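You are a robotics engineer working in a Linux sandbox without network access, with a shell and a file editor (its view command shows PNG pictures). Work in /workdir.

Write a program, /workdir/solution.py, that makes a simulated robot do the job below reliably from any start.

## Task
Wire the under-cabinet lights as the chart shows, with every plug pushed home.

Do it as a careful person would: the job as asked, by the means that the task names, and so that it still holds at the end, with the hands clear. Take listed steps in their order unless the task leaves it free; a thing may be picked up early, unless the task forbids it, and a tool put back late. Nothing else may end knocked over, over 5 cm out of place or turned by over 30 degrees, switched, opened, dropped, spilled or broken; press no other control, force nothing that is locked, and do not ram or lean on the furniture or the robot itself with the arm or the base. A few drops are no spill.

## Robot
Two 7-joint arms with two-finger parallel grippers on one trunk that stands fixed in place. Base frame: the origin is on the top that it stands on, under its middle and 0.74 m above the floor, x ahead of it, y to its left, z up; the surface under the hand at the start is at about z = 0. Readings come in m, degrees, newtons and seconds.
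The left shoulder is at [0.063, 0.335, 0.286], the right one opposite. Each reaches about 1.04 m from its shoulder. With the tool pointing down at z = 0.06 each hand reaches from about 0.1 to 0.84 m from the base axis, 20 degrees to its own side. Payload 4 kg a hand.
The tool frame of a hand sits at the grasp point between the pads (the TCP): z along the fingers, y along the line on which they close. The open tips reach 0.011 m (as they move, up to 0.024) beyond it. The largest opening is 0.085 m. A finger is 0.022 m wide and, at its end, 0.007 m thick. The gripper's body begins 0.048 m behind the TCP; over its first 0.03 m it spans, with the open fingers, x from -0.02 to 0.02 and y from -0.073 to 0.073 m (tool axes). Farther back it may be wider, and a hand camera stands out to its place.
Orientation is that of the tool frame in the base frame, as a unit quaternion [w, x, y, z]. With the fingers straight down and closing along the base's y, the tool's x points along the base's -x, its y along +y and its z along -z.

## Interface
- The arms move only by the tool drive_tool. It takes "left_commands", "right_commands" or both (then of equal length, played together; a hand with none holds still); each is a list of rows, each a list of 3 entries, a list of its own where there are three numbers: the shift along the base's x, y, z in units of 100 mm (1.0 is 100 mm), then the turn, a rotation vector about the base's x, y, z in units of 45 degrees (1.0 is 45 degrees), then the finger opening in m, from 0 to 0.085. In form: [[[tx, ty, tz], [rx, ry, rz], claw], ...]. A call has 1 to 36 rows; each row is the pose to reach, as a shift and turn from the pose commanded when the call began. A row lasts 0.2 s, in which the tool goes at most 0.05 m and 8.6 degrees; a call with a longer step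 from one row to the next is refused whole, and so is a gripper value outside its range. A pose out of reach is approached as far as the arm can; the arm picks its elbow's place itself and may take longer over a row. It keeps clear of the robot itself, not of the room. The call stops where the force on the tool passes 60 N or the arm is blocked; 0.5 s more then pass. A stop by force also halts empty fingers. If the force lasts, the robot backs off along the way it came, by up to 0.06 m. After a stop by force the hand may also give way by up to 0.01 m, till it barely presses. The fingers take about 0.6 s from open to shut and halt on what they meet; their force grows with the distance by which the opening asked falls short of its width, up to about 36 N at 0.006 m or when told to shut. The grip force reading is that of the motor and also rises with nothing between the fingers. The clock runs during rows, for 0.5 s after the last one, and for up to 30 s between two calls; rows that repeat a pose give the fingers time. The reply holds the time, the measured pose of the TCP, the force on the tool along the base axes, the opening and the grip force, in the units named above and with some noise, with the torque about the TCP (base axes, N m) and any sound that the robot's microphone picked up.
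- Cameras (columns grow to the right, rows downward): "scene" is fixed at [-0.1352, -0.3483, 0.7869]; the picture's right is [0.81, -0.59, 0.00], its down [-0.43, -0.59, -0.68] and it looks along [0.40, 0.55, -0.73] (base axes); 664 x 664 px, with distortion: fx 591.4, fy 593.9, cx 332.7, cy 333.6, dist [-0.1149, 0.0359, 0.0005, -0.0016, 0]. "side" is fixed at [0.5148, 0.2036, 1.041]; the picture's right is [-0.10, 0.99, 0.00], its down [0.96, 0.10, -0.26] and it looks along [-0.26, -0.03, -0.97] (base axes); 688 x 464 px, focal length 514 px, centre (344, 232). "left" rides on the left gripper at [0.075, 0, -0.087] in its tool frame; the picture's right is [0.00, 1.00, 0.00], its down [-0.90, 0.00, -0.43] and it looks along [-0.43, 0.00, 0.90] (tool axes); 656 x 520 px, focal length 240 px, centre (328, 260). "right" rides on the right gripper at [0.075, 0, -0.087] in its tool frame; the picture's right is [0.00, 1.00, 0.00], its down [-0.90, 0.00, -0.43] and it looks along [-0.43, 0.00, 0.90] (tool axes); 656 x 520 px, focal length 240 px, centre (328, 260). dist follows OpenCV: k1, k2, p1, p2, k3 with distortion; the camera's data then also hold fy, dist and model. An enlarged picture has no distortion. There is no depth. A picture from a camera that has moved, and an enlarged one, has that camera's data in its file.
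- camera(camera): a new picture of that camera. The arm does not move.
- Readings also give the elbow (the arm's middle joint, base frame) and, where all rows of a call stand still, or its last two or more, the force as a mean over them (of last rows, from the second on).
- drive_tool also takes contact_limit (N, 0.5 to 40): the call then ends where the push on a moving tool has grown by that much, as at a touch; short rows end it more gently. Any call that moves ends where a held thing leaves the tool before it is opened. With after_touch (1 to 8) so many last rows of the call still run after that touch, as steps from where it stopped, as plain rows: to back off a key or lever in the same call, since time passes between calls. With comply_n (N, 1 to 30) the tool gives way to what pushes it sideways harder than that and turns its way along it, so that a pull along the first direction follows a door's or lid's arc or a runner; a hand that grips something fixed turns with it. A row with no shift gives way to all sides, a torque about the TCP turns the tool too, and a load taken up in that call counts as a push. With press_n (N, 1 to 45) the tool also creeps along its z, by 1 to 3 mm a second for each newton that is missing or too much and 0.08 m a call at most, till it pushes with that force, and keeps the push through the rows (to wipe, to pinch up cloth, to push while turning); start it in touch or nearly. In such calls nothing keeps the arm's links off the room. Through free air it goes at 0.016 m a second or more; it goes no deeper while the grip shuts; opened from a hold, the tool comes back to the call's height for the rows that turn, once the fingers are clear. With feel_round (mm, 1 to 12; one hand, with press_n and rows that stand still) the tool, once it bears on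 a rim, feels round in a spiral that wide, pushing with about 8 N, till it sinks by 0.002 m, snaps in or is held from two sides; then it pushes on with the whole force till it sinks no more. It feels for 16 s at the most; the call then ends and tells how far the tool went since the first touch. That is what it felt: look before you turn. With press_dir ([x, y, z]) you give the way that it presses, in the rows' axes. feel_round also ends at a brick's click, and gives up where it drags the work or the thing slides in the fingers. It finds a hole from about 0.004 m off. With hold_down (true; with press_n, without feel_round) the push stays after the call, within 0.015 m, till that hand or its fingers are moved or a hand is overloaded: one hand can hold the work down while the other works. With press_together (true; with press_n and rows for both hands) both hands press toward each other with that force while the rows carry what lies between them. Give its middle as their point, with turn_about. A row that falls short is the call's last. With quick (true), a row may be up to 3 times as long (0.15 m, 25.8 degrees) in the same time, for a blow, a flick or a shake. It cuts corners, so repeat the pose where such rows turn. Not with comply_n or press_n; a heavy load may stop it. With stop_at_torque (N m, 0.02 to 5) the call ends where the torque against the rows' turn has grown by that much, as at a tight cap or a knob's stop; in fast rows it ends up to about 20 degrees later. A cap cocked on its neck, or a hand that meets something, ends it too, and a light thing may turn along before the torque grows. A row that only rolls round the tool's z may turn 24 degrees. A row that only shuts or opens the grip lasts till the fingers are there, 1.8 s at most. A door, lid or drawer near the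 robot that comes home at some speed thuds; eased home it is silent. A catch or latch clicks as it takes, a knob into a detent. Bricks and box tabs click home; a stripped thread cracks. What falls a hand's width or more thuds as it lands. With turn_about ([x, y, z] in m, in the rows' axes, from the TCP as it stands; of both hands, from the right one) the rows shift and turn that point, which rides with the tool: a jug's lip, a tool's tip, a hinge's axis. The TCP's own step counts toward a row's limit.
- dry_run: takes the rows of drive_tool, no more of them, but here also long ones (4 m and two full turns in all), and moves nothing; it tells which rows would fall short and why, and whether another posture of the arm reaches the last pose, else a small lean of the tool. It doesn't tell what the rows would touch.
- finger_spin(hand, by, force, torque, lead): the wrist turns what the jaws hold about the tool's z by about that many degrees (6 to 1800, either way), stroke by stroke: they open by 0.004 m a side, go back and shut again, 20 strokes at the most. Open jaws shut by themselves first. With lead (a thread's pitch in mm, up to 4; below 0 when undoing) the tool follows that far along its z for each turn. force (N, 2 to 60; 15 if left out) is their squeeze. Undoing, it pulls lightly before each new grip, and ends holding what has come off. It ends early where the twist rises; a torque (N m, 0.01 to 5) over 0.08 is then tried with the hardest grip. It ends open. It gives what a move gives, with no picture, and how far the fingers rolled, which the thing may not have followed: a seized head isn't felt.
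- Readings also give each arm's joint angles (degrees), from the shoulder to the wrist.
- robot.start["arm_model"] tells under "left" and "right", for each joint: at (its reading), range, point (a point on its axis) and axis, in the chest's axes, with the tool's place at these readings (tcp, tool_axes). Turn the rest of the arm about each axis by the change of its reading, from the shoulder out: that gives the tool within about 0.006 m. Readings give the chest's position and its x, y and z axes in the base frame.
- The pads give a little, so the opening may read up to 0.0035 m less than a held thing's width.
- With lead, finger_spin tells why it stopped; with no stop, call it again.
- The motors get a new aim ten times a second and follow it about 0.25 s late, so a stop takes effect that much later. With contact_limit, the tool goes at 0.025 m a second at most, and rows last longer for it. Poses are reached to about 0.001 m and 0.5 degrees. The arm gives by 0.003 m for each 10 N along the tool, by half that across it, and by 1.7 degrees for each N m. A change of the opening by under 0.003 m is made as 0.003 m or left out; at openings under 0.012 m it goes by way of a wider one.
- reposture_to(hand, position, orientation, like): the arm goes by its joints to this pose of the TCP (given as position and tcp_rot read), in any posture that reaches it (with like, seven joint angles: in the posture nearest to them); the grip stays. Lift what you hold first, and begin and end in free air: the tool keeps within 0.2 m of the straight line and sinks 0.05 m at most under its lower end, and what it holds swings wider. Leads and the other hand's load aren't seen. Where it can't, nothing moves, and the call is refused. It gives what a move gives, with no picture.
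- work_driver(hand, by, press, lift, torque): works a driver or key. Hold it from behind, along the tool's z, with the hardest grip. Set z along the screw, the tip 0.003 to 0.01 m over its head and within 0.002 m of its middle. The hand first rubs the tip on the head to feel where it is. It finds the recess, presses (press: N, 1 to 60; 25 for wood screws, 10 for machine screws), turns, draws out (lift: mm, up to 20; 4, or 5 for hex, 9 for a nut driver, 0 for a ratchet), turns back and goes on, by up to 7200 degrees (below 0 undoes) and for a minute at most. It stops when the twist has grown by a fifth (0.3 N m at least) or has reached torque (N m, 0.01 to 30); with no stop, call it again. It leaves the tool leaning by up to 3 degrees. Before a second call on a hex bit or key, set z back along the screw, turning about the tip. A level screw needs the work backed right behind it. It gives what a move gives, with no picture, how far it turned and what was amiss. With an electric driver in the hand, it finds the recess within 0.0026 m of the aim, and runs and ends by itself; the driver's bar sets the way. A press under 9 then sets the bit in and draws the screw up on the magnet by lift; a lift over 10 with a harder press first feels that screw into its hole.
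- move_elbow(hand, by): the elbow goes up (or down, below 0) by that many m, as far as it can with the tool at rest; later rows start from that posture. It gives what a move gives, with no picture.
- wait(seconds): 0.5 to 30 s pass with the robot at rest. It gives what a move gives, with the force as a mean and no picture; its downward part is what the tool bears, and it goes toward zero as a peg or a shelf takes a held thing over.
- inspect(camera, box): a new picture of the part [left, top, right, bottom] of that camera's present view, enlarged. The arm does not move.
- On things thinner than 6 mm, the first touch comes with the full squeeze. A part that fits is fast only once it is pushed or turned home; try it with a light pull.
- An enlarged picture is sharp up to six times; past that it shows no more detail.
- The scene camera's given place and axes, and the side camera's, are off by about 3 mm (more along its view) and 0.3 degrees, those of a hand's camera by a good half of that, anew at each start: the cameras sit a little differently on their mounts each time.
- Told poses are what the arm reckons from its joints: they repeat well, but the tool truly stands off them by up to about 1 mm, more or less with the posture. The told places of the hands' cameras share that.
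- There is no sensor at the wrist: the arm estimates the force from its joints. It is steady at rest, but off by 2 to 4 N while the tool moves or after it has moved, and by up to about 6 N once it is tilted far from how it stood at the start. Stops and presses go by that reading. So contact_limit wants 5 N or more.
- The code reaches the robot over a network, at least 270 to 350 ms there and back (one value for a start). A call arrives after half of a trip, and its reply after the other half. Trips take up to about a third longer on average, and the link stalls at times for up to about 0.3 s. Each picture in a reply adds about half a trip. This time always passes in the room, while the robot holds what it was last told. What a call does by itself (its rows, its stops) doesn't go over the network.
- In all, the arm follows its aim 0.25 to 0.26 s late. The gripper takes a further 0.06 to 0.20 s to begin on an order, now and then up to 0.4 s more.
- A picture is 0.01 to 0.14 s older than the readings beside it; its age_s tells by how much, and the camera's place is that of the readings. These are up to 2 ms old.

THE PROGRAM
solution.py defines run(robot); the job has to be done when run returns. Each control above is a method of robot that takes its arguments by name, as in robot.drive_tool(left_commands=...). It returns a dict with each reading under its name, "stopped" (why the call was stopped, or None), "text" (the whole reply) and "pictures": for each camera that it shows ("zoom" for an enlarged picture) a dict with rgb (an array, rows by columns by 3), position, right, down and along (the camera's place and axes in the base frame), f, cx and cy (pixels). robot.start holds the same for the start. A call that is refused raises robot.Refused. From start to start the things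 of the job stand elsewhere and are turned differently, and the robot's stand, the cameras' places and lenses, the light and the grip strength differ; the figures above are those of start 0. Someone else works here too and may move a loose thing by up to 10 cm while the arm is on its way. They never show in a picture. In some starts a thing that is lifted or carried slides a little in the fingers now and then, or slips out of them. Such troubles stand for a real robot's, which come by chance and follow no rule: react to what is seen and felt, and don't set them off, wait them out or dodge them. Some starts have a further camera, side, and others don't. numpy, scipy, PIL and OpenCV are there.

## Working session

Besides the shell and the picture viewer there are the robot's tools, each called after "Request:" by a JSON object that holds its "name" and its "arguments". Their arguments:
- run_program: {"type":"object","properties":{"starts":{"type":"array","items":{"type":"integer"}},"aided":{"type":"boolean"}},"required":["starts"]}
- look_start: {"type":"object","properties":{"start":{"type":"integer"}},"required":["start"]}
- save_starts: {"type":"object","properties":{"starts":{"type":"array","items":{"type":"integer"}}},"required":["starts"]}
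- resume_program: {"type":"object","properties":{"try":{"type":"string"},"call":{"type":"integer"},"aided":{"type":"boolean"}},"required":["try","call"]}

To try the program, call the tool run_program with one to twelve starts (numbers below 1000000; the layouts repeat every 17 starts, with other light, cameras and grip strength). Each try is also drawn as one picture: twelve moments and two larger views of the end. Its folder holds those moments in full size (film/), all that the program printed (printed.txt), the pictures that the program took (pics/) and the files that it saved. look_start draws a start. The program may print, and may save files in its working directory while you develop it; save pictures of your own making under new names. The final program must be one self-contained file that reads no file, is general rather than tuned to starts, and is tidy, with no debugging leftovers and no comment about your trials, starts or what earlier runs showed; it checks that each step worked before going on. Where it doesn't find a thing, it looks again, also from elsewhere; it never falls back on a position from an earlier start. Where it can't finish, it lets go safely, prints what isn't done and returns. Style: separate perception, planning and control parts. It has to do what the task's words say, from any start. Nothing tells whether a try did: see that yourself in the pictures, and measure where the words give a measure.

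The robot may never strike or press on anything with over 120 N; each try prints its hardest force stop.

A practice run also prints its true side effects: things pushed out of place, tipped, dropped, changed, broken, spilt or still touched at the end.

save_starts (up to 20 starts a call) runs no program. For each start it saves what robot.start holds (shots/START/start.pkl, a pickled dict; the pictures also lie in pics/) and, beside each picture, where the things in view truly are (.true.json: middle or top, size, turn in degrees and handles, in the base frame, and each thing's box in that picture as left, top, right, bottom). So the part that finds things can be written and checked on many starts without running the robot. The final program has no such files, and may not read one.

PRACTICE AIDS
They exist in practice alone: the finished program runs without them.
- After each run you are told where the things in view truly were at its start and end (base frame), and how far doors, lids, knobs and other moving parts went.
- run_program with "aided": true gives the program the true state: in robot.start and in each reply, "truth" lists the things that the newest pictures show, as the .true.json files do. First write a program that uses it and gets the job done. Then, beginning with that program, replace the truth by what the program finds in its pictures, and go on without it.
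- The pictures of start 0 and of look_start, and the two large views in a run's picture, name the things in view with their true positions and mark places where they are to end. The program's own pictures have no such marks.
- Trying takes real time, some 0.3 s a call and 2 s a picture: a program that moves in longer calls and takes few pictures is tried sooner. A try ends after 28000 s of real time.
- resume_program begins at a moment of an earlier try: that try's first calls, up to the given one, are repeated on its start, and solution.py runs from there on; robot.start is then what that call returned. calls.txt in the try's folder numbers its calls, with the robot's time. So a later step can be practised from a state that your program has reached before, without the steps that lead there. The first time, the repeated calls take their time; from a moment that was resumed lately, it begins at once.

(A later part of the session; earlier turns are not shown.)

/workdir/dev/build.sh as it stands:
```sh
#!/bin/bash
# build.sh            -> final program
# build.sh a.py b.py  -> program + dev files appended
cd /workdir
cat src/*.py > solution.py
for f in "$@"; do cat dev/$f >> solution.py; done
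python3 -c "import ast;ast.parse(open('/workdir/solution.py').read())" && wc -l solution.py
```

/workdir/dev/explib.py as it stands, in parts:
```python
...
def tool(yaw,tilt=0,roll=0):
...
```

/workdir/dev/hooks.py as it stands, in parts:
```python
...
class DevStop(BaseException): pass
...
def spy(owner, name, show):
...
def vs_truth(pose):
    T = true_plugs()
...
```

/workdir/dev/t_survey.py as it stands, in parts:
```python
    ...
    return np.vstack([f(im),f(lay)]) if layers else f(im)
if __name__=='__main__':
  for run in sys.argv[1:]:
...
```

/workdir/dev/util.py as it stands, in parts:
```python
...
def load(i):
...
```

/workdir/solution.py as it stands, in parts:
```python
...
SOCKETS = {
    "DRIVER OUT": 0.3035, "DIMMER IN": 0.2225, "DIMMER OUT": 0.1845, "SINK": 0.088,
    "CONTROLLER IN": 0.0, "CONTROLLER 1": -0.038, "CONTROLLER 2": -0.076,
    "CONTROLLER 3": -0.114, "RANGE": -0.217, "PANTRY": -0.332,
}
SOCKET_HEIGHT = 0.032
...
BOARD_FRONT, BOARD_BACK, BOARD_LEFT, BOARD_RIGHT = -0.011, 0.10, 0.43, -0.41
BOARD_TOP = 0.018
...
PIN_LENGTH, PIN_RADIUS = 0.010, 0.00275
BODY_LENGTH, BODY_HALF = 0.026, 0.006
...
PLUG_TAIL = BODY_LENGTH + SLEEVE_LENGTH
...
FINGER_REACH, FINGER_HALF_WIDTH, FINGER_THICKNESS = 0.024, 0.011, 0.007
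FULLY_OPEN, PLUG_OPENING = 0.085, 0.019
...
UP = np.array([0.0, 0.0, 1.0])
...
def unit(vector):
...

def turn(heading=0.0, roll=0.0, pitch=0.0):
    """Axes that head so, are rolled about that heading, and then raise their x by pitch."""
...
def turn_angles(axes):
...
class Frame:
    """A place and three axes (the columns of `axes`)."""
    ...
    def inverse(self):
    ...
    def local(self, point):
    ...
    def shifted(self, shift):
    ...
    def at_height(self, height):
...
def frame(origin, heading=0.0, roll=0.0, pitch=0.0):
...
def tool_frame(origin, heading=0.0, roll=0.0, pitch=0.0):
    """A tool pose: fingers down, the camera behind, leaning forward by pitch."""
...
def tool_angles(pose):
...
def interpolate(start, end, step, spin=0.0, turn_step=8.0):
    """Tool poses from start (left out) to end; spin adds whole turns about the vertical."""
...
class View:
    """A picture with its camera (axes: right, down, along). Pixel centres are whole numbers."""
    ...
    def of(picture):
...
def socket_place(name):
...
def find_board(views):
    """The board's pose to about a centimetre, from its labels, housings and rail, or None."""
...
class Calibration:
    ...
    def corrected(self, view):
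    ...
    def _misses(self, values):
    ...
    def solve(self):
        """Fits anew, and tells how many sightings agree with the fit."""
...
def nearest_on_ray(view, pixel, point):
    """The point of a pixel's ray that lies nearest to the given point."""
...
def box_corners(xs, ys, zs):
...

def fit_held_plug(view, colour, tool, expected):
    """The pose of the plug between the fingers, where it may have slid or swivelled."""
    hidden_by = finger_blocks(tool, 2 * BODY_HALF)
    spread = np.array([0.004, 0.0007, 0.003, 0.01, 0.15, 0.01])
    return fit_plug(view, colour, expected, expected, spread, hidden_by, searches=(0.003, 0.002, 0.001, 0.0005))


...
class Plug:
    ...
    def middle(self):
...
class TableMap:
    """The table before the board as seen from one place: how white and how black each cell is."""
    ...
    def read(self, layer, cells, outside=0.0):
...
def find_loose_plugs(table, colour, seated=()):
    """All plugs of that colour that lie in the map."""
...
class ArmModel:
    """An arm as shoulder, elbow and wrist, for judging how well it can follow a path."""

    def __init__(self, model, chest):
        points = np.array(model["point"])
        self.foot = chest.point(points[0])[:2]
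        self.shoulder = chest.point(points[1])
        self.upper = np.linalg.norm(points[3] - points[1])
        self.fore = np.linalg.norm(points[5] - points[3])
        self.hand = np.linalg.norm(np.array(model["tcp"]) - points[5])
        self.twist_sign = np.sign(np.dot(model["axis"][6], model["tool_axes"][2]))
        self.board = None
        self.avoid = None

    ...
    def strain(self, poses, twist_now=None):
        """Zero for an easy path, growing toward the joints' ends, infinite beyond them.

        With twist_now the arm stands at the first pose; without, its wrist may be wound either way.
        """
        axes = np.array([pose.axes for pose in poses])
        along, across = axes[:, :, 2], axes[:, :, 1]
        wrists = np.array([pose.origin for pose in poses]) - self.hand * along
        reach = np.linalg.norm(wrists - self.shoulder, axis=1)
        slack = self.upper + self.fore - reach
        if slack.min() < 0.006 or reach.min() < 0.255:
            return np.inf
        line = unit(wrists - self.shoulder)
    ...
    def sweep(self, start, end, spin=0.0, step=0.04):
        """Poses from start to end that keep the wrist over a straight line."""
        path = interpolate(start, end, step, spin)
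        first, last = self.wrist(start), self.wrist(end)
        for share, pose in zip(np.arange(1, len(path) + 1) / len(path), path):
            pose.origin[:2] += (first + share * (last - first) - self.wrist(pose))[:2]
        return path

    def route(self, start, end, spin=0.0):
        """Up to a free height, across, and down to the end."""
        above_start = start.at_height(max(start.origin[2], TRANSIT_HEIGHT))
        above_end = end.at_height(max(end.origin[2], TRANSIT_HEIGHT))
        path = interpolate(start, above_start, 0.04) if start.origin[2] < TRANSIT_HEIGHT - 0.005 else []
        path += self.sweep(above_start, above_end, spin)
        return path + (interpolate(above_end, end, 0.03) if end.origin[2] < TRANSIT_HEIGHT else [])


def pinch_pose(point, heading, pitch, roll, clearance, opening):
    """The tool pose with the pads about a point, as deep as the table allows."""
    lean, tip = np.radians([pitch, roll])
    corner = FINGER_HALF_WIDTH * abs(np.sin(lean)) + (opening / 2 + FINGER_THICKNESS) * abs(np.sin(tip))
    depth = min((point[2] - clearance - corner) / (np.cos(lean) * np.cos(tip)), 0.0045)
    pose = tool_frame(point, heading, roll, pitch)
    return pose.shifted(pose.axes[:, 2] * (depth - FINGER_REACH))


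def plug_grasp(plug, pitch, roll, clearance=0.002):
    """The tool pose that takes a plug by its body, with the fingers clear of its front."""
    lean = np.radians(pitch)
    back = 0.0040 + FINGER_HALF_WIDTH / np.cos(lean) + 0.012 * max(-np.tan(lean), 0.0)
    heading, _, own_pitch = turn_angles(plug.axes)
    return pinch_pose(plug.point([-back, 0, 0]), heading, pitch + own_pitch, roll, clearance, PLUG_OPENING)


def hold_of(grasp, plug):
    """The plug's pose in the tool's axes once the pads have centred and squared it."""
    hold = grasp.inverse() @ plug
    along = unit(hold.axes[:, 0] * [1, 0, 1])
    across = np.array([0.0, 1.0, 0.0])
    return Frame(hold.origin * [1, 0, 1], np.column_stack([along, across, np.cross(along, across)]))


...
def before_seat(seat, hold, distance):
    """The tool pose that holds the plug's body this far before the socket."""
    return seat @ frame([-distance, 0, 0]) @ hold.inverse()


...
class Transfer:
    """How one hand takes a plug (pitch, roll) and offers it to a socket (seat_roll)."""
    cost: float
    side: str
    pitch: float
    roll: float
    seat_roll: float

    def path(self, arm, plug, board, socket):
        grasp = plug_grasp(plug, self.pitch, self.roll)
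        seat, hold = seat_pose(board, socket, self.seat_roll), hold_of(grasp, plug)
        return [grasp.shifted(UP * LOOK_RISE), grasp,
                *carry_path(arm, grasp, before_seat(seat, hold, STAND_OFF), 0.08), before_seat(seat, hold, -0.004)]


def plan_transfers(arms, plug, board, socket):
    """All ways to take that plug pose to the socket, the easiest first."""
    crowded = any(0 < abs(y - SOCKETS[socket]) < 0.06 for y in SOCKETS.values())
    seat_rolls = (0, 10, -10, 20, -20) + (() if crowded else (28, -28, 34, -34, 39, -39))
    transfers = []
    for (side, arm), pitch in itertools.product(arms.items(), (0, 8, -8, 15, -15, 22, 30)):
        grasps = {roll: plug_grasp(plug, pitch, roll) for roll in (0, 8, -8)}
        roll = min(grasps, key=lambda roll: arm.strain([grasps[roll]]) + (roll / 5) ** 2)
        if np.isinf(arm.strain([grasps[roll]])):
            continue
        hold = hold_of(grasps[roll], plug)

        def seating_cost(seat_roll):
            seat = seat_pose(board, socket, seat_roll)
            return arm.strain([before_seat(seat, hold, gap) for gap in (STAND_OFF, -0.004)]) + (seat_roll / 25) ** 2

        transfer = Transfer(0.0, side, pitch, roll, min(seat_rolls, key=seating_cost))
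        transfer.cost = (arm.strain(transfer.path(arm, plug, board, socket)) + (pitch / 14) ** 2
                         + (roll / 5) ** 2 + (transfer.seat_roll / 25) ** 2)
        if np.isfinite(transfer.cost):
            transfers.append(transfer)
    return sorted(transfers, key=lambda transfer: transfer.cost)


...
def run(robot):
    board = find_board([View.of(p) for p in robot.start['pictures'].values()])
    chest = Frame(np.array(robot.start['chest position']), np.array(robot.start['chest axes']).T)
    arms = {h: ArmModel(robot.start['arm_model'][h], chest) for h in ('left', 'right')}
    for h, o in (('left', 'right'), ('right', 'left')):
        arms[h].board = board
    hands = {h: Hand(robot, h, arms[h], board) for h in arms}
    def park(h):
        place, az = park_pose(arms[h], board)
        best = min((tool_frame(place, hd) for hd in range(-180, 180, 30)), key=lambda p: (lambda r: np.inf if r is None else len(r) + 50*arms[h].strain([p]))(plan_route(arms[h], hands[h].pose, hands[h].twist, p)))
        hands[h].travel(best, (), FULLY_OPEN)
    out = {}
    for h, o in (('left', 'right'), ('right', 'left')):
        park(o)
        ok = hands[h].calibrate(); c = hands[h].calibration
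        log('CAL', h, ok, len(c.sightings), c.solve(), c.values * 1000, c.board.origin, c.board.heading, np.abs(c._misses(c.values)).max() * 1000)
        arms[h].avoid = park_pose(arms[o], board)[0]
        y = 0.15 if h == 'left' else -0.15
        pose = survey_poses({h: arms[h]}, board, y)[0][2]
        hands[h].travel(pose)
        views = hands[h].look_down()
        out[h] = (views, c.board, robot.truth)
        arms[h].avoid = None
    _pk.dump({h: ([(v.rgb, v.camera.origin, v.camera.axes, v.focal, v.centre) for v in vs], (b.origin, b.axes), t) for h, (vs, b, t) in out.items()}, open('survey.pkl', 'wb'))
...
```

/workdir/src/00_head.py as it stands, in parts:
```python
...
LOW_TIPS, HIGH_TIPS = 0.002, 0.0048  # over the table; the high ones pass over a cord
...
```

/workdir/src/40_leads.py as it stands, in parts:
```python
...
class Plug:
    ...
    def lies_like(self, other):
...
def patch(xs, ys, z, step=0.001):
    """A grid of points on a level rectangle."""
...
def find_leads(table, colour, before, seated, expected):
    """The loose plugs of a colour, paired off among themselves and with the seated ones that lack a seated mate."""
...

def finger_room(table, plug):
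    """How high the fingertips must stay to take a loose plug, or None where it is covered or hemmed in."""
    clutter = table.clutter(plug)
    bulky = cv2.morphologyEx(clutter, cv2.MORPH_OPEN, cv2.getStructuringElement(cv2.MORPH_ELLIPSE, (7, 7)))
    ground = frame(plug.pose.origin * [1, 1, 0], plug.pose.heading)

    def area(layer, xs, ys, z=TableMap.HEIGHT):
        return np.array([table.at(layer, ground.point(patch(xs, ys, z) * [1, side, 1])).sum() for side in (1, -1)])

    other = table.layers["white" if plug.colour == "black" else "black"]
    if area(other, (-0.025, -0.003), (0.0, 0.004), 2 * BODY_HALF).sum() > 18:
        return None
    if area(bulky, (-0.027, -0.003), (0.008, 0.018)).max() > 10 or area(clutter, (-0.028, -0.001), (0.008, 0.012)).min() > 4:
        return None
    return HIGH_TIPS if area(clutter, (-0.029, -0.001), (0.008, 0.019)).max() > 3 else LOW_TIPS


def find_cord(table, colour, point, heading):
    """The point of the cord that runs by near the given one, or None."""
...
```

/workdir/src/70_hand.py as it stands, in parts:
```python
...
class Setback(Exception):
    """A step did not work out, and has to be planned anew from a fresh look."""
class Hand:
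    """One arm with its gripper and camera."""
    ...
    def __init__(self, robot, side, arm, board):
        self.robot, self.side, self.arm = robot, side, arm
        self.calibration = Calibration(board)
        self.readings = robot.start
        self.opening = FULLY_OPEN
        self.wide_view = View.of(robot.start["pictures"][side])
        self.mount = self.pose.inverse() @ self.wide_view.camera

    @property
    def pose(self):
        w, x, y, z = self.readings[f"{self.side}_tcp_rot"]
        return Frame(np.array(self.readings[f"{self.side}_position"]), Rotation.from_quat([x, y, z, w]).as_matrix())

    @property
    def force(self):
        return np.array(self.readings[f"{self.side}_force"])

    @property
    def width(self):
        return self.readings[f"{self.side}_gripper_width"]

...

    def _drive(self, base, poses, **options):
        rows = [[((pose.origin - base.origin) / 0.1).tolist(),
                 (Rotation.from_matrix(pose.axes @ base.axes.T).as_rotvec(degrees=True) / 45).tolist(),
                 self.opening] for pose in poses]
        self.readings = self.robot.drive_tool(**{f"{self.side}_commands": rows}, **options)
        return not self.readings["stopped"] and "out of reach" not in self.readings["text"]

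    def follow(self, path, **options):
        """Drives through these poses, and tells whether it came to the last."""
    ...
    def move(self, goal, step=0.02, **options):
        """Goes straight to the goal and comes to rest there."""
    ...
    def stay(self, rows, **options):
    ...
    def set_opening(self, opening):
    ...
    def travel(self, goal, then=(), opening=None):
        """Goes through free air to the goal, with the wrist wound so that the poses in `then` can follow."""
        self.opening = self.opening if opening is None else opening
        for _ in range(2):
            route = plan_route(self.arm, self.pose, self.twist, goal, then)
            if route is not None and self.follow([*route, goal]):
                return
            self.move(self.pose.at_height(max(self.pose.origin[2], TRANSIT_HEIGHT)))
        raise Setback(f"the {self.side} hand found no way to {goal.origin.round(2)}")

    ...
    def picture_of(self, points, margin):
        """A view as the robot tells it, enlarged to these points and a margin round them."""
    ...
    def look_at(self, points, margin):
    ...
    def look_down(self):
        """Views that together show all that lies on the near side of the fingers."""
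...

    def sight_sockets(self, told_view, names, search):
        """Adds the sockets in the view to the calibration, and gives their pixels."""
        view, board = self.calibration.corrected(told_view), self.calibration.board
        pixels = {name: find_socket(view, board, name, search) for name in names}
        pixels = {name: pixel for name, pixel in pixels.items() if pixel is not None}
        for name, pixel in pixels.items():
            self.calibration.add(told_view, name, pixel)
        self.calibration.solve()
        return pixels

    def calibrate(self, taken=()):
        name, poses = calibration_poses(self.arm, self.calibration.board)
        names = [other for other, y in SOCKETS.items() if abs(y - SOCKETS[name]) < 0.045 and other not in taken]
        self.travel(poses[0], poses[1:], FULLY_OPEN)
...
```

```bash
cd /workdir; cat > src/60_plan.py <<'E'
# =============================================================================
# Planning: what an arm can do
# =============================================================================

TRANSIT_HEIGHT = 0.10
CARRY_RISE = 0.03
HOVER = 0.06
STAND_OFF = 0.06
SURVEY_HEIGHT, SURVEY_DEPTH = 0.30, -0.135
CHANGE_OF_HANDS = 1.0


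class ArmModel:
    """An arm as shoulder, elbow and wrist, for judging how well it can follow a path."""

    def __init__(self, model, chest):
        points = np.array(model["point"])
        self.foot = chest.point(points[0])[:2]
        self.shoulder = chest.point(points[1])
        self.upper = np.linalg.norm(points[3] - points[1])
        self.fore = np.linalg.norm(points[5] - points[3])
        self.hand = np.linalg.norm(np.array(model["tcp"]) - points[5])
        self.twist_sign = np.sign(np.dot(model["axis"][6], model["tool_axes"][2]))
        self.board = None
        self.other_hand = None

    def wrist(self, pose):
        return pose.origin - self.hand * pose.axes[:, 2]

    def strain(self, poses, twist_now=None):
        """Zero for an easy path, growing toward the joints' ends, infinite beyond them.

        With twist_now the arm stands at the first pose; without, its wrist may be wound either way.
        """
        axes = np.array([pose.axes for pose in poses])
        along, across = axes[:, :, 2], axes[:, :, 1]
        wrists = np.array([pose.origin for pose in poses]) - self.hand * along
        ahead = slice(0 if twist_now is None else min(2, len(poses) - 1), None)
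        reach = np.linalg.norm(wrists - self.shoulder, axis=1)
        slack = self.upper + self.fore - reach[ahead].max()
        if slack < 0.006 or reach[ahead].min() < 0.255:
            return np.inf
        line = unit(wrists - self.shoulder)
        run = ((self.upper ** 2 + reach ** 2 - self.fore ** 2) / (2 * reach))[:, None]
        rise = unit(UP - line * line[:, 2:]) * np.sqrt(np.maximum(self.upper ** 2 - run ** 2, 0))
        forearm = unit(line * (reach[:, None] - run) - rise)
        hinge = np.cross(along, forearm)
        bend = np.degrees(np.arccos(np.clip(np.sum(forearm * along, axis=1), -1, 1)))[ahead]
        bent_back = np.sum(hinge * unit(np.cross(line, UP)), axis=1) < -0.05
        twist = np.degrees(np.unwrap(np.arctan2(np.sum(np.cross(hinge, across) * along, axis=1),
                                                np.sum(hinge * across, axis=1))))
        anchor = (twist.max() + twist.min()) / 2 if twist_now is None else twist[0] - twist_now
        twist -= 360 * np.round(anchor / 360)
        # Near the end of its twist the arm swings its elbow aside, which must not go past the board.
        swing = np.radians(np.sign(twist) * np.clip(np.abs(twist) - 140, 0, 80))[:, None]
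        elbows = self.shoulder + line * run + rise * np.cos(swing) + np.cross(rise, line) * np.sin(swing)
        most_twist = np.abs(twist[ahead]).max()
        if bend.max() > 113 or bend.min() < 6 or bent_back[ahead].any() or most_twist > 220:
            return np.inf
        if self.board.local(elbows[ahead])[:, 0].max() > max(0.2, self.board.local(self.shoulder)[0] + 0.035):
            return np.inf
        apart = np.linalg.norm(wrists[ahead, :2] - self.other_hand[:2], axis=1).min()
        excess = [(0.035 - slack) / 0.02, (0.30 - reach[ahead].min()) / 0.03, (25 - bend.min()) / 10,
                  (bend.max() - 103) / 8, (most_twist - 140) / 40, (0.32 - apart) / 0.04]
        return float(np.sum(np.maximum(excess, 0) ** 2))

    def sweep(self, start, end, spin=0.0, step=0.04):
        """Poses from start to end that keep the wrist over a straight line."""
        path = interpolate(start, end, step, spin)
        first, last = self.wrist(start), self.wrist(end)
        for share, pose in zip(np.arange(1, len(path) + 1) / len(path), path):
            pose.origin[:2] += (first + share * (last - first) - self.wrist(pose))[:2]
        return path

    def route(self, start, end, spin=0.0):
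        """Up to a free height, across, and down to the end."""
        above_start = start.at_height(max(start.origin[2], TRANSIT_HEIGHT))
        above_end = end.at_height(max(end.origin[2], TRANSIT_HEIGHT))
        path = interpolate(start, above_start, 0.04) if start.origin[2] < TRANSIT_HEIGHT - 0.005 else []
        path += self.sweep(above_start, above_end, spin)
        return path + (interpolate(above_end, end, 0.03) if end.origin[2] < TRANSIT_HEIGHT else [])


def plan_route(arm, start, twist, goal, then=()):
    """(cost, poses) of the easiest way through free air to the goal: direct, or by a stop in easy reach."""
    def rated(route):
        return arm.strain([start, *route, *then], twist) + 0.02 * len(route), route

    options = [rated(arm.route(start, goal, spin)) for spin in (0, 360, -360)]
    if min(cost for cost, _ in options) > arm.strain([goal, *then]) + 3:
        between = (start.origin + goal.origin) / 2 - arm.shoulder
        azimuth = np.degrees(np.arctan2(between[1], between[0]))
        for radius, heading in itertools.product((0.35, 0.5), (tool_angles(start)[0], tool_angles(goal)[0])):
            stop = tool_frame((arm.shoulder + radius * turn(azimuth)[:, 0]) * [1, 1, 0] + 0.2 * UP, heading)
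            if arm.board.local(stop.origin)[0] < 0.03:
                options += [rated(arm.route(start, stop, first) + arm.route(stop, goal, second))
                            for first, second in ((0, 0), (360, 0), (-360, 0), (0, 360), (0, -360))]
    return min(options, key=lambda option: option[0])


def park_place(arm):
    """A place high up and out to the arm's own side, or as far round as the board allows."""
    limit = max(0.1, arm.board.local(arm.shoulder)[0] - 0.03)
    places = [(arm.shoulder + 0.27 * turn(azimuth)[:, 0]) * [1, 1, 0] + 0.34 * UP
              for azimuth in np.sign(arm.shoulder[1]) * np.arange(55.0, -60.0, -5.0)]
    return next((place for place in places if arm.board.local(place)[0] <= limit), places[0])


def park_pose(arm, start, twist):
    poses = [tool_frame(park_place(arm), tool_angles(start)[0] + swing) for swing in range(-150, 181, 30)]
    return min(poses, key=lambda pose: plan_route(arm, start, twist, pose)[0] + 3 * arm.strain([pose]))


def plan_survey(arms, board, y, working):
    """The hand and pose for looking down on the table at that place along the board."""
    options = []
    for (side, arm), offset, roll in itertools.product(arms.items(), np.arange(-0.4, 0.41, 0.04), (0, 22, -22)):
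        if roll * offset <= 0:
            pose = board @ tool_frame([SURVEY_DEPTH, y + offset, SURVEY_HEIGHT], 0.0, roll)
            cost = 2 * arm.strain([pose]) + (offset / 0.12) ** 2 + (roll / 22) ** 2
            options.append((cost + CHANGE_OF_HANDS * (side != working), side, pose))
    return min(options, key=lambda option: option[0])[1:]


def calibration_poses(arm, board):
    """A socket, and poses from which the hand's camera sees it and its neighbours from different sides."""
    def poses_for(name):
        return [frame(board.point(socket_place(name)), board.heading + swing) @ tool_frame([-back, 0.0, height])
                for swing, back, height in ((-30, 0.035, 0.05), (0, 0.02, 0.13), (0, 0.055, 0.04), (30, 0.035, 0.05))]

    name = min(SOCKETS, key=lambda name: arm.strain(poses_for(name)) - len(neighbours(name)))
    return name, poses_for(name)


def neighbours(socket):
    return [name for name, y in SOCKETS.items() if 0 < abs(y - SOCKETS[socket]) < 0.045]


def clears_board(tool, board, taken):
    """Whether the nearly shut gripper keeps off the board and the plugs in the taken sockets."""
    outline = [(0.011, 0.018, 0.024), (0.011, 0.018, 0.005), (0.012, 0.03, -0.015), (0.02, 0.05, -0.035),
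               (0.022, 0.066, -0.05), (0.045, 0.045, -0.08)]
    points = [(x * i, y * j, z) for x, y, z in outline for i in (-1, 0, 1) for j in (-1, -0.5, 0, 0.5, 1)]
    depth, side, height = board.local(tool.point([*points, (0.095, 0.025, -0.075), (0.095, -0.025, -0.075)])).T
    along = (side > BOARD_RIGHT - 0.01) & (side < BOARD_LEFT + 0.01)
    hits = along & ((depth > BOARD_FRONT - 0.003) & (height < BOARD_TOP + 0.004) | (depth > -0.003) & (height < 0.062))
    for socket in taken:
        hits |= (np.abs(side - SOCKETS[socket]) < 0.011) & (depth > -PLUG_TAIL - 0.008) & (height < SOCKET_HEIGHT + 0.012)
    return not hits.any()


# =============================================================================
# Planning: taking a plug to its socket
# =============================================================================

def backed(tool, distance):
    return tool.shifted(-distance * tool.axes[:, 2])


def pinch_pose(point, heading, pitch, roll, clearance, opening):
    """The tool pose with the pads about a point, as deep as the table allows."""
    lean, tip = np.radians([pitch, roll])
    corner = FINGER_HALF_WIDTH * abs(np.sin(lean)) + (opening / 2 + FINGER_THICKNESS) * abs(np.sin(tip))
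    depth = min((point[2] - clearance - corner) / (np.cos(lean) * np.cos(tip)), 0.0045)
    return backed(tool_frame(point, heading, roll, pitch), FINGER_REACH - depth)


def plug_grasp(plug, pitch, roll, clearance):
    """The tool pose that takes a plug by its body, with the fingers clear of its front."""
    lean = np.radians(pitch)
    back = 0.0040 + FINGER_HALF_WIDTH / np.cos(lean) + 0.012 * max(-np.tan(lean), 0.0)
    heading, _, own_pitch = turn_angles(plug.axes)
    return pinch_pose(plug.point([-back, 0, 0]), heading, pitch + own_pitch, roll, clearance, PLUG_OPENING)


def hold_of(grasp, plug):
    """The plug's pose in the tool's axes once the pads have centred and squared it."""
    hold = grasp.inverse() @ plug
    along = unit(hold.axes[:, 0] * [1, 0, 1])
    across = np.array([0.0, 1.0, 0.0])
    return Frame(hold.origin * [1, 0, 1], np.column_stack([along, across, np.cross(along, across)]))


def seat_pose(board, socket, roll=0.0):
    return board @ frame(socket_place(socket), 0.0, roll)


def before_seat(seat, hold, distance):
    """The tool pose that holds the plug's body this far before the socket."""
    return seat @ frame([-distance, 0, 0]) @ hold.inverse()


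def fingers_lead(hold):
    """How far the fingers stand out past the front of the plug's body, at the height of the housings."""
    corners = box_corners((-FINGER_HALF_WIDTH, FINGER_HALF_WIDTH), (0.0,), (FINGER_REACH - 0.022, FINGER_REACH))
    return hold.local(corners)[:, 0].max()


def carry_path(arm, grasp, stand_off, step=0.03):
    height = max(grasp.origin[2], stand_off.origin[2]) + CARRY_RISE
    lifted, arrived = grasp.at_height(height), stand_off.at_height(height)
    return (interpolate(grasp, lifted, step) + arm.sweep(lifted, arrived, step=step)
            + interpolate(arrived, stand_off, step))


@dataclass
class Transfer:
    """How one hand takes a plug (pitch, roll) and offers it to a socket (seat_roll)."""
    side: str
    plug: Plug
    socket: str
    pitch: float
    roll: float
    seat_roll: float
    cost: float = 0.0

    def path(self, arm, board):
        grasp = plug_grasp(self.plug.pose, self.pitch, self.roll, LOW_TIPS)
        seat, hold = seat_pose(board, self.socket, self.seat_roll), hold_of(grasp, self.plug.pose)
        return [backed(grasp, HOVER), grasp,
                *carry_path(arm, grasp, before_seat(seat, hold, STAND_OFF), 0.08), before_seat(seat, hold, -0.004)]


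def plan_transfers(arms, plug, board, socket, taken):
    """All ways to take that plug to the socket."""
    seat_rolls = (0, 10, -10, 20, -20) + (() if neighbours(socket) else (28, -28, 34, -34, 39, -39))
    for (side, arm), pitch in itertools.product(arms.items(), (0, 8, -8, 15, -15, 22, 30)):
        grasps = {roll: plug_grasp(plug.pose, pitch, roll, LOW_TIPS) for roll in (0, 8, -8)}
        roll = min(grasps, key=lambda roll: arm.strain([grasps[roll]]) + (roll / 5) ** 2)
        if np.isinf(arm.strain([grasps[roll]])) or not clears_board(grasps[roll], board, taken):
            continue
        hold = hold_of(grasps[roll], plug.pose)

        def seating_cost(seat_roll):
            seat = seat_pose(board, socket, seat_roll)
            return arm.strain([before_seat(seat, hold, gap) for gap in (STAND_OFF, -0.004)]) + (seat_roll / 25) ** 2

        transfer = Transfer(side, plug, socket, pitch, roll, min(seat_rolls, key=seating_cost))
        transfer.cost = (arm.strain(transfer.path(arm, board)) + (pitch / 14) ** 2 + (roll / 5) ** 2
                         + (transfer.seat_roll / 25) ** 2)
        if np.isfinite(transfer.cost):
            yield transfer


def next_plugs(link, links, loose, seated, board):
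    """(plug, socket, cost) for each plug that may go into a socket of this link next."""
    def place_of(*plugs):
        return np.mean([board.local(plug.middle)[1] for plug in plugs])

    done = [end for end in link.ends if end in seated]
    if done:
        mate = seated[done[0]].mate
        return [(mate, end, 0.0) for end in link.ends if end not in seated and mate is not None]
    leads = [(plug, plug.mate) for plug in loose if plug.colour == link.colour and plug.mate in loose
             and place_of(plug) > place_of(plug.mate)]
    if not leads:
        return []
    rank = sum(other.colour == link.colour and other.place > link.place and not set(other.ends) & set(seated)
               for other in links)
    lead = sorted(leads, key=lambda lead: -place_of(*lead))[min(rank, len(leads) - 1)]
    options = []
    for plug, socket in zip(lead, sorted(link.ends, key=lambda end: -SOCKETS[end])):
        span = np.linalg.norm(board.point(socket_place(socket)) - plug.mate.middle)
        options.append((plug, socket, (max(span - 0.2, 0) / 0.1) ** 2 + (max(0.14 - span, 0) / 0.05) ** 2))
    return options


def plan_transfer(arms, options, table, taken, working):
    """The easiest transfer of any of these plugs that the fingers can get at, or None."""
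    transfers = []
    for plug, socket, cost in options:
        room = finger_room(table, plug)
        if room is None or plug.mishaps >= 2:
            continue
        for transfer in plan_transfers(arms, plug, table.board, socket, taken):
            transfer.cost += cost + (room > LOW_TIPS) + 3 * plug.mishaps + CHANGE_OF_HANDS * (transfer.side != working)
            transfers.append(transfer)
    return min(transfers, key=lambda transfer: transfer.cost, default=None)


# =============================================================================
# Planning: pulling a plug by its cord to where the fingers can get at it
# =============================================================================

@dataclass
class Tug:
    """One hand pinches a cord at a point (with that heading and pitch) and drags it by shift."""
    side: str
    colour: str
    point: np.ndarray
    heading: float
    pitch: float
    opening: float
    cost: float
    shift: np.ndarray = None

    def pinch(self, clearance=0.001):
        return pinch_pose(self.point, self.heading, self.pitch, 0.0, clearance, self.opening)

    def path(self):
        lifted = self.pinch().shifted(0.016 * UP)
        return [backed(self.pinch(), HOVER), self.pinch(), lifted, lifted.shifted(self.shift)]


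def pinches(arms, plug, table, taken, working):
    """(index, tug) for the best pinch at each point of the plug's cord that lies bare."""
    cord, clutter = plug.cord, table.clutter(cord=plug.cord)
    mate = plug.mate
    last = len(cord) - (28 if mate is not None and mate.socket else 6)
    for index in range(5, last, 3):
        point, (dx, dy, _) = cord[index], cord[index - 2] - cord[index + 2]
        along = np.degrees(np.arctan2(dy, dx))
        if table.at(table.layers[plug.colour], cord[index - 2:index + 3]).mean() < 0.4:
            continue
        options = []
        for skew, opening in ((0, 0.016), (20, 0.022), (-20, 0.022), (38, 0.028), (-38, 0.028)):
            reach = opening / 2 + FINGER_THICKNESS + 0.002
            crowd = table.at(clutter, frame(point, along + skew).point(patch((-0.014, 0.014), (-reach, reach), 0.0))).sum()
            for (side, arm), flip, pitch in itertools.product(arms.items(), (0, 180), (0, 20, -20, -35, -48)):
                cost = (crowd / 10 + (skew / 22) ** 2 + (pitch / 28) ** 2 + index / 15
                        + CHANGE_OF_HANDS * (side != working))
                options.append(Tug(side, plug.colour, point, along + skew + flip, pitch, opening, cost))
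        best = None
        for tug in sorted(options, key=lambda tug: tug.cost):
            if best is not None and tug.cost > best.cost:
                break
            pinch = tug.pinch()
            tug.cost += arms[tug.side].strain([backed(pinch, HOVER), pinch])
            if np.isfinite(tug.cost) and (best is None or tug.cost < best.cost) and clears_board(pinch, table.board, taken):
                best = tug
        if best is not None:
            yield index, best


def trail(chain, shifts):
    """Where the points of a chain end when its first one is dragged by each of the shifts."""
    links = np.linalg.norm(np.diff(chain, axis=0), axis=1)
    points = np.repeat(chain[None], len(shifts), axis=0)
    for share in np.linspace(0, 1, 31)[1:]:
        points[:, 0] = chain[0] + share * shifts
        for k, link in enumerate(links):
            points[:, k + 1] = points[:, k] + link * unit(points[:, k + 1] - points[:, k])
    return points


def plan_tug(arms, plug, socket, table, taken, working):
    """The pull on its cord that leaves the plug lying free and in easy reach, or None."""
    board = table.board
    room = ndimage.distance_transform_edt(table.clutter(plug, plug.cord) == 0) * table.CELL
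    shoulders = np.array([arm.shoulder[:2] for arm in arms.values()])
    shifts = np.array([length * turn(heading)[:, 0] for heading in range(0, 360, 15)
                       for length in (0.05, 0.07, 0.09, 0.12, 0.15, 0.19, 0.24, 0.3)])
    tugs = []
    for index, tug in sorted(pinches(arms, plug, table, taken, working), key=lambda entry: entry[1].cost)[:10]:
        chain = np.array([*plug.cord[index:0:-3], plug.tail, plug.middle]) * [1, 1, 0]
        ends = trail(chain, shifts)
        middles, forward, drops = ends[:, -1], unit(ends[:, -1] - ends[:, -2]), ends[:, 0]
        spines = middles[:, None] + forward[:, None] * np.array([-0.015, 0.0, 0.015])[:, None] + table.HEIGHT * UP
        depths = board.local(np.concatenate([spines, drops[:, None]], axis=1))[..., 0]
        costs = (tug.cost + (np.maximum(0.032 - table.at(room, spines, 0.02).min(axis=1), 0) / 0.006) ** 2
                 + 5 * (1 - table.at(table.seen.astype(np.float32), spines).mean(axis=1))
                 + (np.maximum(depths.max(axis=1) + 0.075, 0) / 0.01) ** 2
                 + (np.maximum(-0.27 - depths.min(axis=1), 0) / 0.015) ** 2
                 + (np.maximum(np.linalg.norm(middles[:, None, :2] - shoulders, axis=2).min(axis=1) - 0.64, 0) / 0.03) ** 2
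                 + (np.linalg.norm(middles - board.point([-0.1, SOCKETS[socket], 0.0]), axis=1) / 0.3) ** 2
                 + 0.7 * (1 - forward @ board.axes[:, 0]) + np.linalg.norm(shifts, axis=1) / 0.15
                 + (np.maximum(0.035 - np.linalg.norm(middles - chain[-1], axis=1), 0) / 0.005) ** 2)
        if plug.mate is not None and plug.mate.socket:
            spare = np.linalg.norm(np.diff(plug.cord[index:], axis=0), axis=1).sum() - 0.035
            costs[np.linalg.norm(drops - plug.mate.tail, axis=1) > spare] = np.inf
        for choice in np.argsort(costs)[:12]:
            option = replace(tug, shift=shifts[choice], cost=costs[choice])
            option.cost += arms[tug.side].strain(option.path())
            if np.isfinite(option.cost) and clears_board(option.pinch().shifted(option.shift), board, taken):
                tugs.append(option)
    return min(tugs, key=lambda tug: tug.cost, default=None)


E
cat > src/50_chart.py <<'E'
# =============================================================================
# Perception: the chart
# =============================================================================

@dataclass(frozen=True)
class Link:
    """One line of the chart: a lead of that colour between two sockets."""
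    colour: str
    ends: tuple

    @property
    def place(self):
        return np.mean([SOCKETS[end] for end in self.ends])

    def __str__(self):
        return f"{self.colour} lead from {self.ends[0]} to {self.ends[1]}"


def read_chart():
    return [Link("black", ("DRIVER OUT", "DIMMER IN")), Link("black", ("DIMMER OUT", "CONTROLLER IN")),
            Link("white", ("CONTROLLER 3", "SINK")), Link("white", ("CONTROLLER 1", "RANGE")),
            Link("white", ("CONTROLLER 2", "PANTRY"))]


E
python3 - <<'E'
p='/workdir/src/70_hand.py'; s=open(p).read()
s=s.replace('''            route = plan_route(self.arm, self.pose, self.twist, goal, then)
            if route is not None and self.follow([*route, goal]):''','''            cost, route = plan_route(self.arm, self.pose, self.twist, goal, then)
            if np.isfinite(cost) and self.follow([*route, goal]):''')
a=s.index("    def calibrate(self")
s=s[:a]+'''    def calibrate(self):
        name, poses = calibration_poses(self.arm, self.calibration.board)
        names = [name, *neighbours(name)]
        self.travel(poses[0], poses[1:], FULLY_OPEN)
        for pose in poses:
            self.move(pose, 0.04)
            places = self.calibration.board.point([socket_place(name) for name in names])
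            self.sight_sockets(self.picture_of(places, 0.016), names, 0.012)
        return self.calibration.solve() >= 4


'''
s=s.replace('''    def _drive(self''','''    @property
    def heard_snap(self):
        return any(line.startswith("heard") and "snap" in line for line in self.readings["text"].splitlines())

    def _drive(self''')
open(p,'w').write(s)
E
cat > src/80_job.py <<'E'
# =============================================================================
# Control: the job
# =============================================================================

class Job:
    STEPS_A_LINK = 16

    def __init__(self, robot):
        self.robot = robot
        self.board, self.working = None, None
        self.hands, self.arms, self.seated = {}, {}, {}
        self.links, self.loose, self.pillars = [], [], []

    def do(self):
        self.set_up()
        for link in self.links:
            self.wire(link)

    def set_up(self):
        start = self.robot.start
        self.board = find_board([View.of(picture) for picture in start["pictures"].values()])
        chest = Frame(np.array(start["chest position"]), np.array(start["chest axes"]).T)
        self.arms = {side: ArmModel(start["arm_model"][side], chest) for side in ("left", "right")}
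        for arm in self.arms.values():
            arm.board = self.board
        for arm, other in itertools.permutations(self.arms.values()):
            arm.other_hand = park_place(other)
        self.pillars = [(chest.origin[:2], 0.11)] + [(arm.foot, 0.07) for arm in self.arms.values()]
        self.hands = {side: Hand(self.robot, side, arm, self.board) for side, arm in self.arms.items()}
        for side in self.hands:
            self.use(side).calibrate()
        self.links = read_chart()

    def use(self, side):
        """Gives that hand, with the other one parked out of its way."""
        if side != self.working:
            for hand in self.hands.values():
                if hand.side != side:
                    hand.travel(park_pose(hand.arm, hand.pose, hand.twist), opening=FULLY_OPEN)
            self.working = side
        return self.hands[side]

    def wire(self, link):
        blind = 0
        for _ in range(self.STEPS_A_LINK):
            if all(end in self.seated for end in link.ends):
                return
            try:
                table = self.survey(link.place + (0.0, -0.2, 0.2, -0.35, 0.35)[blind % 5])
                options = next_plugs(link, self.links, self.loose, self.seated, table.board)
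                blind = 0 if options else blind + 1
                if options:
                    self.advance(options, table)
            except Setback:
                self.let_go()

    def survey(self, y):
        side, pose = plan_survey(self.arms, self.board, y, self.working)
        hand = self.use(side)
        hand.travel(pose, opening=FULLY_OPEN)
        table = TableMap(hand.look_down(), hand.calibration.board, self.pillars)
        seated, before, self.loose = list(self.seated.values()), self.loose, []
        for colour in COLOURS:
            expected = sum(link.colour == colour and end not in self.seated for link in self.links for end in link.ends)
            if expected:
                self.loose += find_leads(table, colour, before, seated, expected)
        return table

    def advance(self, options, table):
        transfer = plan_transfer(self.arms, options, table, self.seated, self.working)
        if transfer is not None:
            return self.connect(transfer)
        tugs = [plan_tug(self.arms, plug, socket, table, self.seated, self.working) for plug, socket, _ in options]
        tugs = [tug for tug in tugs if tug is not None]
        if not tugs:
            raise Setback("no cord to pull")
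        self.pull(min(tugs, key=lambda tug: tug.cost))

    def look_closely(self, hand, point, reach):
        board = hand.calibration.board
        view = hand.look_at([point], reach)
        return TableMap([view], board, self.pillars, board.local(point), (0.06, 0.06))

    def connect(self, transfer):
        hand = self.use(transfer.side)
        path = transfer.path(hand.arm, hand.calibration.board)
        hand.travel(path[0], path[1:], FULLY_OPEN)
        hold = self.take(hand, transfer)
        seat = seat_pose(hand.calibration.board, transfer.socket, transfer.seat_roll)
        if not hand.follow(carry_path(hand.arm, hand.pose, before_seat(seat, hold, STAND_OFF))):
            raise Setback("the plug did not arrive")
        self.insert(hand, transfer, hold)
        plug = transfer.plug
        plug.socket, plug.pose = transfer.socket, seat_pose(hand.calibration.board, transfer.socket)
        self.seated[transfer.socket] = plug
        self.loose.remove(plug)
        self.let_go()

    def take(self, hand, transfer):
        """Grips the plug that the hand hovers over, and gives its pose in the tool's axes."""
        plug = transfer.plug
        table = self.look_closely(hand, plug.middle, 0.045)
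        found = next((other for other in find_loose_plugs(table, plug.colour, self.seated.values())
                      if other.lies_like(plug)), None)
        if found is None:
            plug.mishaps += 1
            raise Setback("the plug is no longer there")
        plug.pose = found.pose
        clearance = finger_room(table, plug)
        if clearance is None:
            plug.mishaps += 2
            raise Setback("the plug is covered")
        grasp = plug_grasp(plug.pose, transfer.pitch, transfer.roll, clearance)
        hand.opening = PLUG_OPENING
        hand.move(backed(grasp, 0.02), 0.01)
        reached = hand.move(grasp, contact_limit=9)
        if reached:
            hand.set_opening(0.0)
        if not reached or abs(hand.width - 2 * BODY_HALF + 0.0005) > 0.0018:
            plug.mishaps += 1
            raise Setback("the fingers did not get the plug")
        return hold_of(hand.pose, plug.pose)

    def aim(self, hand, transfer, hold):
        """Looks at the held plug and its socket together, and gives the seat and the hold as they are."""
        seat = seat_pose(hand.calibration.board, transfer.socket, transfer.seat_roll)
        expected = hand.pose @ hold
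        told = hand.picture_of([seat.origin, expected.point([-PLUG_TAIL, 0, 0])], 0.012)
        pixel = hand.sight_sockets(told, [transfer.socket], 0.005).get(transfer.socket)
        view = hand.calibration.corrected(told)
        seat = seat_pose(hand.calibration.board, transfer.socket, transfer.seat_roll)
        if pixel is not None:
            seat = Frame(nearest_on_ray(view, pixel, seat.origin), seat.axes)
        fit = fit_held_plug(view, transfer.plug.colour, hand.pose, expected)
        if fit is None or hand.width < BODY_HALF:
            raise Setback("the plug is not in the fingers")
        hold = hand.pose.inverse() @ fit.pose
        if fingers_lead(hold) > -0.0005:
            raise Setback("the plug has slid too deep into the fingers")
        return seat, hold

    def insert(self, hand, transfer, hold):
        for _ in range(3):
            hand.move(before_seat(seat_pose(hand.calibration.board, transfer.socket, transfer.seat_roll), hold, STAND_OFF))
            seat, hold = self.aim(hand, transfer, hold)
            hand.move(before_seat(seat, hold, PIN_LENGTH + 0.004))
            hand.move(before_seat(seat, hold, PIN_LENGTH + 0.003))
            if self.push_home(hand, seat, hold):
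                return
        raise Setback("the plug did not go in")

    def push_home(self, hand, seat, hold):
        def gap():
            return -seat.local((hand.pose @ hold).origin)[0]

        way = seat.axes[:, 0].tolist()
        hand.follow([hand.pose.shifted(seat.axes[:, 0] * (gap() + 0.001))], contact_limit=7)
        for force in (14, 24, 34, 45, 45):
            if hand.heard_snap:
                return True
            if gap() > PIN_LENGTH - 0.002:
                hand.stay(3, press_n=force, press_dir=way, feel_round=4)
                if gap() > PIN_LENGTH - 0.002:
                    return False
            else:
                hand.stay(10, press_n=force, press_dir=way)
        return hand.heard_snap

    def pull(self, tug):
        hand = self.use(tug.side)
        path = tug.path()
        hand.travel(path[0], path[1:], FULLY_OPEN)
        point = find_cord(self.look_closely(hand, tug.point, 0.04), tug.colour, tug.point, tug.heading)
        if point is None:
            raise Setback("the cord is no longer there")
        tug = replace(tug, point=point)
        hand.opening = tug.opening
        hand.move(backed(tug.pinch(), 0.015), 0.012)
        hand.move(tug.pinch(0.005), 0.01)
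        hand.follow([hand.pose.shifted(-0.009 * UP)], contact_limit=6)
        hand.move(hand.pose.shifted(0.001 * UP))
        hand.set_opening(0.0)
        lifted = hand.pose.shifted(0.016 * UP)
        there = lifted.shifted(tug.shift)
        hand.follow([lifted, there, there.shifted(-0.011 * UP)], contact_limit=12)
        self.let_go()

    def let_go(self):
        hand = self.hands[self.working]
        if hand.opening < PLUG_OPENING:
            hand.set_opening(PLUG_OPENING)
        if hand.pose.origin[2] < TRANSIT_HEIGHT:
            hand.move(backed(hand.pose, 0.045), 0.015)


def run(robot):
    Job(robot).do()
E
cat > dev/spies.py <<'E'
def _p(plug): return f'{plug.colour[0]}{plug.middle[:2].round(3)}h{plug.pose.heading:.0f}' if plug is not None else 'None'
spy(Calibration, 'solve', lambda out, c: None)
spy(Hand, 'calibrate', lambda out, h: f'{h.side} {out} {h.calibration.values * 1000} {h.calibration.board.origin}')
spy(Hand, 'sight_sockets', lambda out, h, v, names, s: f'{list(out)} of {names} miss {np.abs(h.calibration._misses(h.calibration.values)[-1]) * 1000 if out else None}' if len(names) == 1 else None)
spy(Job, 'survey', lambda out, j, y: f'y={y:.2f} ' + ' | '.join(f'{_p(p)}>{(p.mate.socket or j.loose.index(p.mate)) if p.mate else None} c{p.certainty:.0f}' for p in j.loose))
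spy(None, 'plan_transfer', lambda t, *a: 'none' if t is None else f'{t.side} {_p(t.plug)} -> {t.socket} pitch {t.pitch} roll {t.roll} seat {t.seat_roll} cost {t.cost:.1f}')
spy(None, 'plan_tug', lambda t, arms, plug, *a: 'none' if t is None else f'{_p(plug)} {t.side} at {t.point} h{t.heading:.0f} pitch {t.pitch} open {t.opening} shift {t.shift} cost {t.cost:.1f}')
spy(None, 'finger_room', lambda out, table, plug: f'{_p(plug)} {out} ' + vs_truth(plug.pose))
spy(None, 'fit_held_plug', lambda fit, view, colour, tool, exp: 'none' if fit is None else f'match {fit.body_match:.2f} {fit.end_match:.2f} moved {exp.local(fit.pose.origin) * 1000} {turn_angles(exp.axes.T @ fit.pose.axes).round(1)} ' + vs_truth(fit.pose))
spy(Job, 'push_home', lambda out, j, hand, seat, hold: f'{out} at {seat.local((hand.pose @ hold).origin) * 1000}')
for _n in ('advance', 'survey'): spy(Job, _n, lambda *a: None)
E
dev/build.sh hooks.py spies.py; cat > dev/replay.py <<'E'
"""replay.py RUN : runs the current solution.py against a recorded try (as long as the calls agree in kind)."""
import sys,glob,pickle,os,types,cv2,numpy as np
class Replay:
    class Refused(Exception): pass
    def __init__(s,run,upto=None):
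        s.dir=sorted(glob.glob('/workdir/runs/%s*'%run))[-1]; s.calls=pickle.load(open(s.dir+'/rec.pkl','rb')); s.log_name='/workdir/dev/replay.txt'
        s.files=[f for f in sorted(glob.glob(s.dir+'/pics/*.png'),key=lambda f:int(os.path.basename(f).split('_')[0])) if not os.path.basename(f).startswith('000_')]
        s.start=s.calls[0][2]; s.n=0; s.upto=upto; k=0; s.pic_of={}
        for c,p in s.start['pictures'].items(): p['rgb']=cv2.imread(f'{s.dir}/pics/000_{c}.png')[...,::-1].copy()
        for n,(name,kw,r) in enumerate(s.calls):
            if n and isinstance(r,dict) and r.get('pictures'): s.pic_of[n]=k; k+=1
    def reply(s,n):
        r=s.calls[n][2]
        if n in s.pic_of:
            r=dict(r); r['pictures']={c:dict(p,rgb=cv2.imread(s.files[s.pic_of[n]])[...,::-1].copy()) for c,p in r['pictures'].items()}
        return r
    def __getattr__(s,name):
        def call(**kw):
            s.n+=1
            if s.n>=len(s.calls) or s.calls[s.n][0]!=name or (s.upto and s.n>s.upto): print('replay ends at',s.n); raise sys.modules['prog'].DevStop()
            if isinstance(s.calls[s.n][2],str): raise s.Refused(s.calls[s.n][2])
            return s.reply(s.n)
        return call
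def program(path='/workdir/solution.py'):
    m=types.ModuleType('prog'); sys.modules['prog']=m; exec(compile(open(path).read(),path,'exec'),m.__dict__); return m
if __name__=='__main__':
    program().run(Replay(sys.argv[1],int(sys.argv[2]) if len(sys.argv)>2 else None))
E
```

```text
1618 solution.py
```

Request:
{"name": "run_program", "arguments": {"starts": [0], "aided": true}}

```text
start 0: the program ran to its end; ended at 101 s after 47 calls; force stops 0; side effects: none; picture: runs/007_start0/film.png
truly, at the start (base frame, m): black link lead middle [0.279, 0.479, 0.002]; black plug middle [0.391, 0.485, 0.006], turned -101.0 degrees; black plug middle [0.38, 0.43, 0.006], turned -101.0 degrees; black link lead middle [0.215, 0.2, 0.003]; black plug middle [0.32, 0.237, 0.006], turned -85.0 degrees; black plug middle [0.325, 0.182, 0.006], turned -84.0 degrees; white link lead middle [0.251, 0.107, 0.003]; white plug middle [0.362, 0.113, 0.006], turned -102.0 degrees; white plug middle [0.351, 0.059, 0.006], turned -102.0 degrees; white link lead middle [0.187, -0.021, 0.003]; white plug middle [0.303, -0.011, 0.006], turned -95.0 degrees; white plug middle [0.286, -0.07, 0.006], turned -104.0 degrees; white link lead middle [0.191, -0.141, 0.002]; white plug middle [0.303, -0.155, 0.006], turned -110.0 degrees; white plug middle [0.281, -0.207, 0.006], turned -113.0 degrees; wiring chart middle [0.676, 0.106, 0.133], turned -92.0 degrees
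truly, at the end (base frame, m): black link lead middle [0.299, 0.396, 0.008]; black plug middle [0.391, 0.483, 0.006], turned -72.0 degrees; black plug middle [0.424, 0.339, 0.031], turned -89.0 degrees; black link lead middle [0.215, 0.2, 0.003]; black plug middle [0.32, 0.237, 0.006], turned -85.0 degrees; black plug middle [0.325, 0.182, 0.006], turned -84.0 degrees; white link lead middle [0.251, 0.107, 0.003]; white plug middle [0.362, 0.113, 0.006], turned -102.0 degrees; white plug middle [0.351, 0.059, 0.006], turned -102.0 degrees; white link lead middle [0.187, -0.021, 0.003]; white plug middle [0.303, -0.011, 0.006], turned -95.0 degrees; white plug middle [0.286, -0.07, 0.006], turned -104.0 degrees; white link lead middle [0.191, -0.141, 0.002]; white plug middle [0.303, -0.155, 0.006], turned -110.0 degrees; white plug middle [0.281, -0.207, 0.006], turned -113.0 degrees
Traceback (most recent call last):
  File "solution.py", line 1602, in run
    try: _run(REC)
         ~~~~^^^^^
  File "solution.py", line 1544, in run
    Job(robot).do()
    ~~~~~~~~~~~~~^^
  File "solution.py", line 1364, in do
    self.wire(link)
    ~~~~~~~~~^^^^^^
  File "solution.py", line 1396, in wire
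    table = self.survey(link.place + (0.0, -0.2, 0.2, -0.35, 0.35)[blind % 5])
  File "solution.py", line 1580, in wrapped
    try: out = f(*a, **k)
               ~^^^^^^^^^
  File "solution.py", line 1580, in wrapped
    try: out = f(*a, **k)
               ~^^^^^^^^^
  File "solution.py", line 1413, in survey
    self.loose += find_leads(table, colour, before, seated, expected)
                  ~~~~~~~~~~^^^^^^^^^^^^^^^^^^^^^^^^^^^^^^^^^^^^^^^^^
  File "solution.py", line 788, in find_leads
    pair_off(table, loose + waiting, earlier, expected + len(waiting))
    ~~~~~~~~^^^^^^^^^^^^^^^^^^^^^^^^^^^^^^^^^^^^^^^^^^^^^^^^^^^^^^^^^^
  File "solution.py", line 764, in pair_off
    costs = {(plug, mate): cost(plug, mate) for plug in plugs for mate in [None, *plugs] if mate is not plug}
                           ~~~~^^^^^^^^^^^^
  File "solution.py", line 762, in cost
    return seen + 0.2 * min(remembered(plug, mate), 80)
                            ~~~~~~~~~~^^^^^^^^^^^^
  File "solution.py", line 754, in remembered
    return doubts[earlier[mate]]
                  ~~~~~~~^^^^^^
KeyError: None
```

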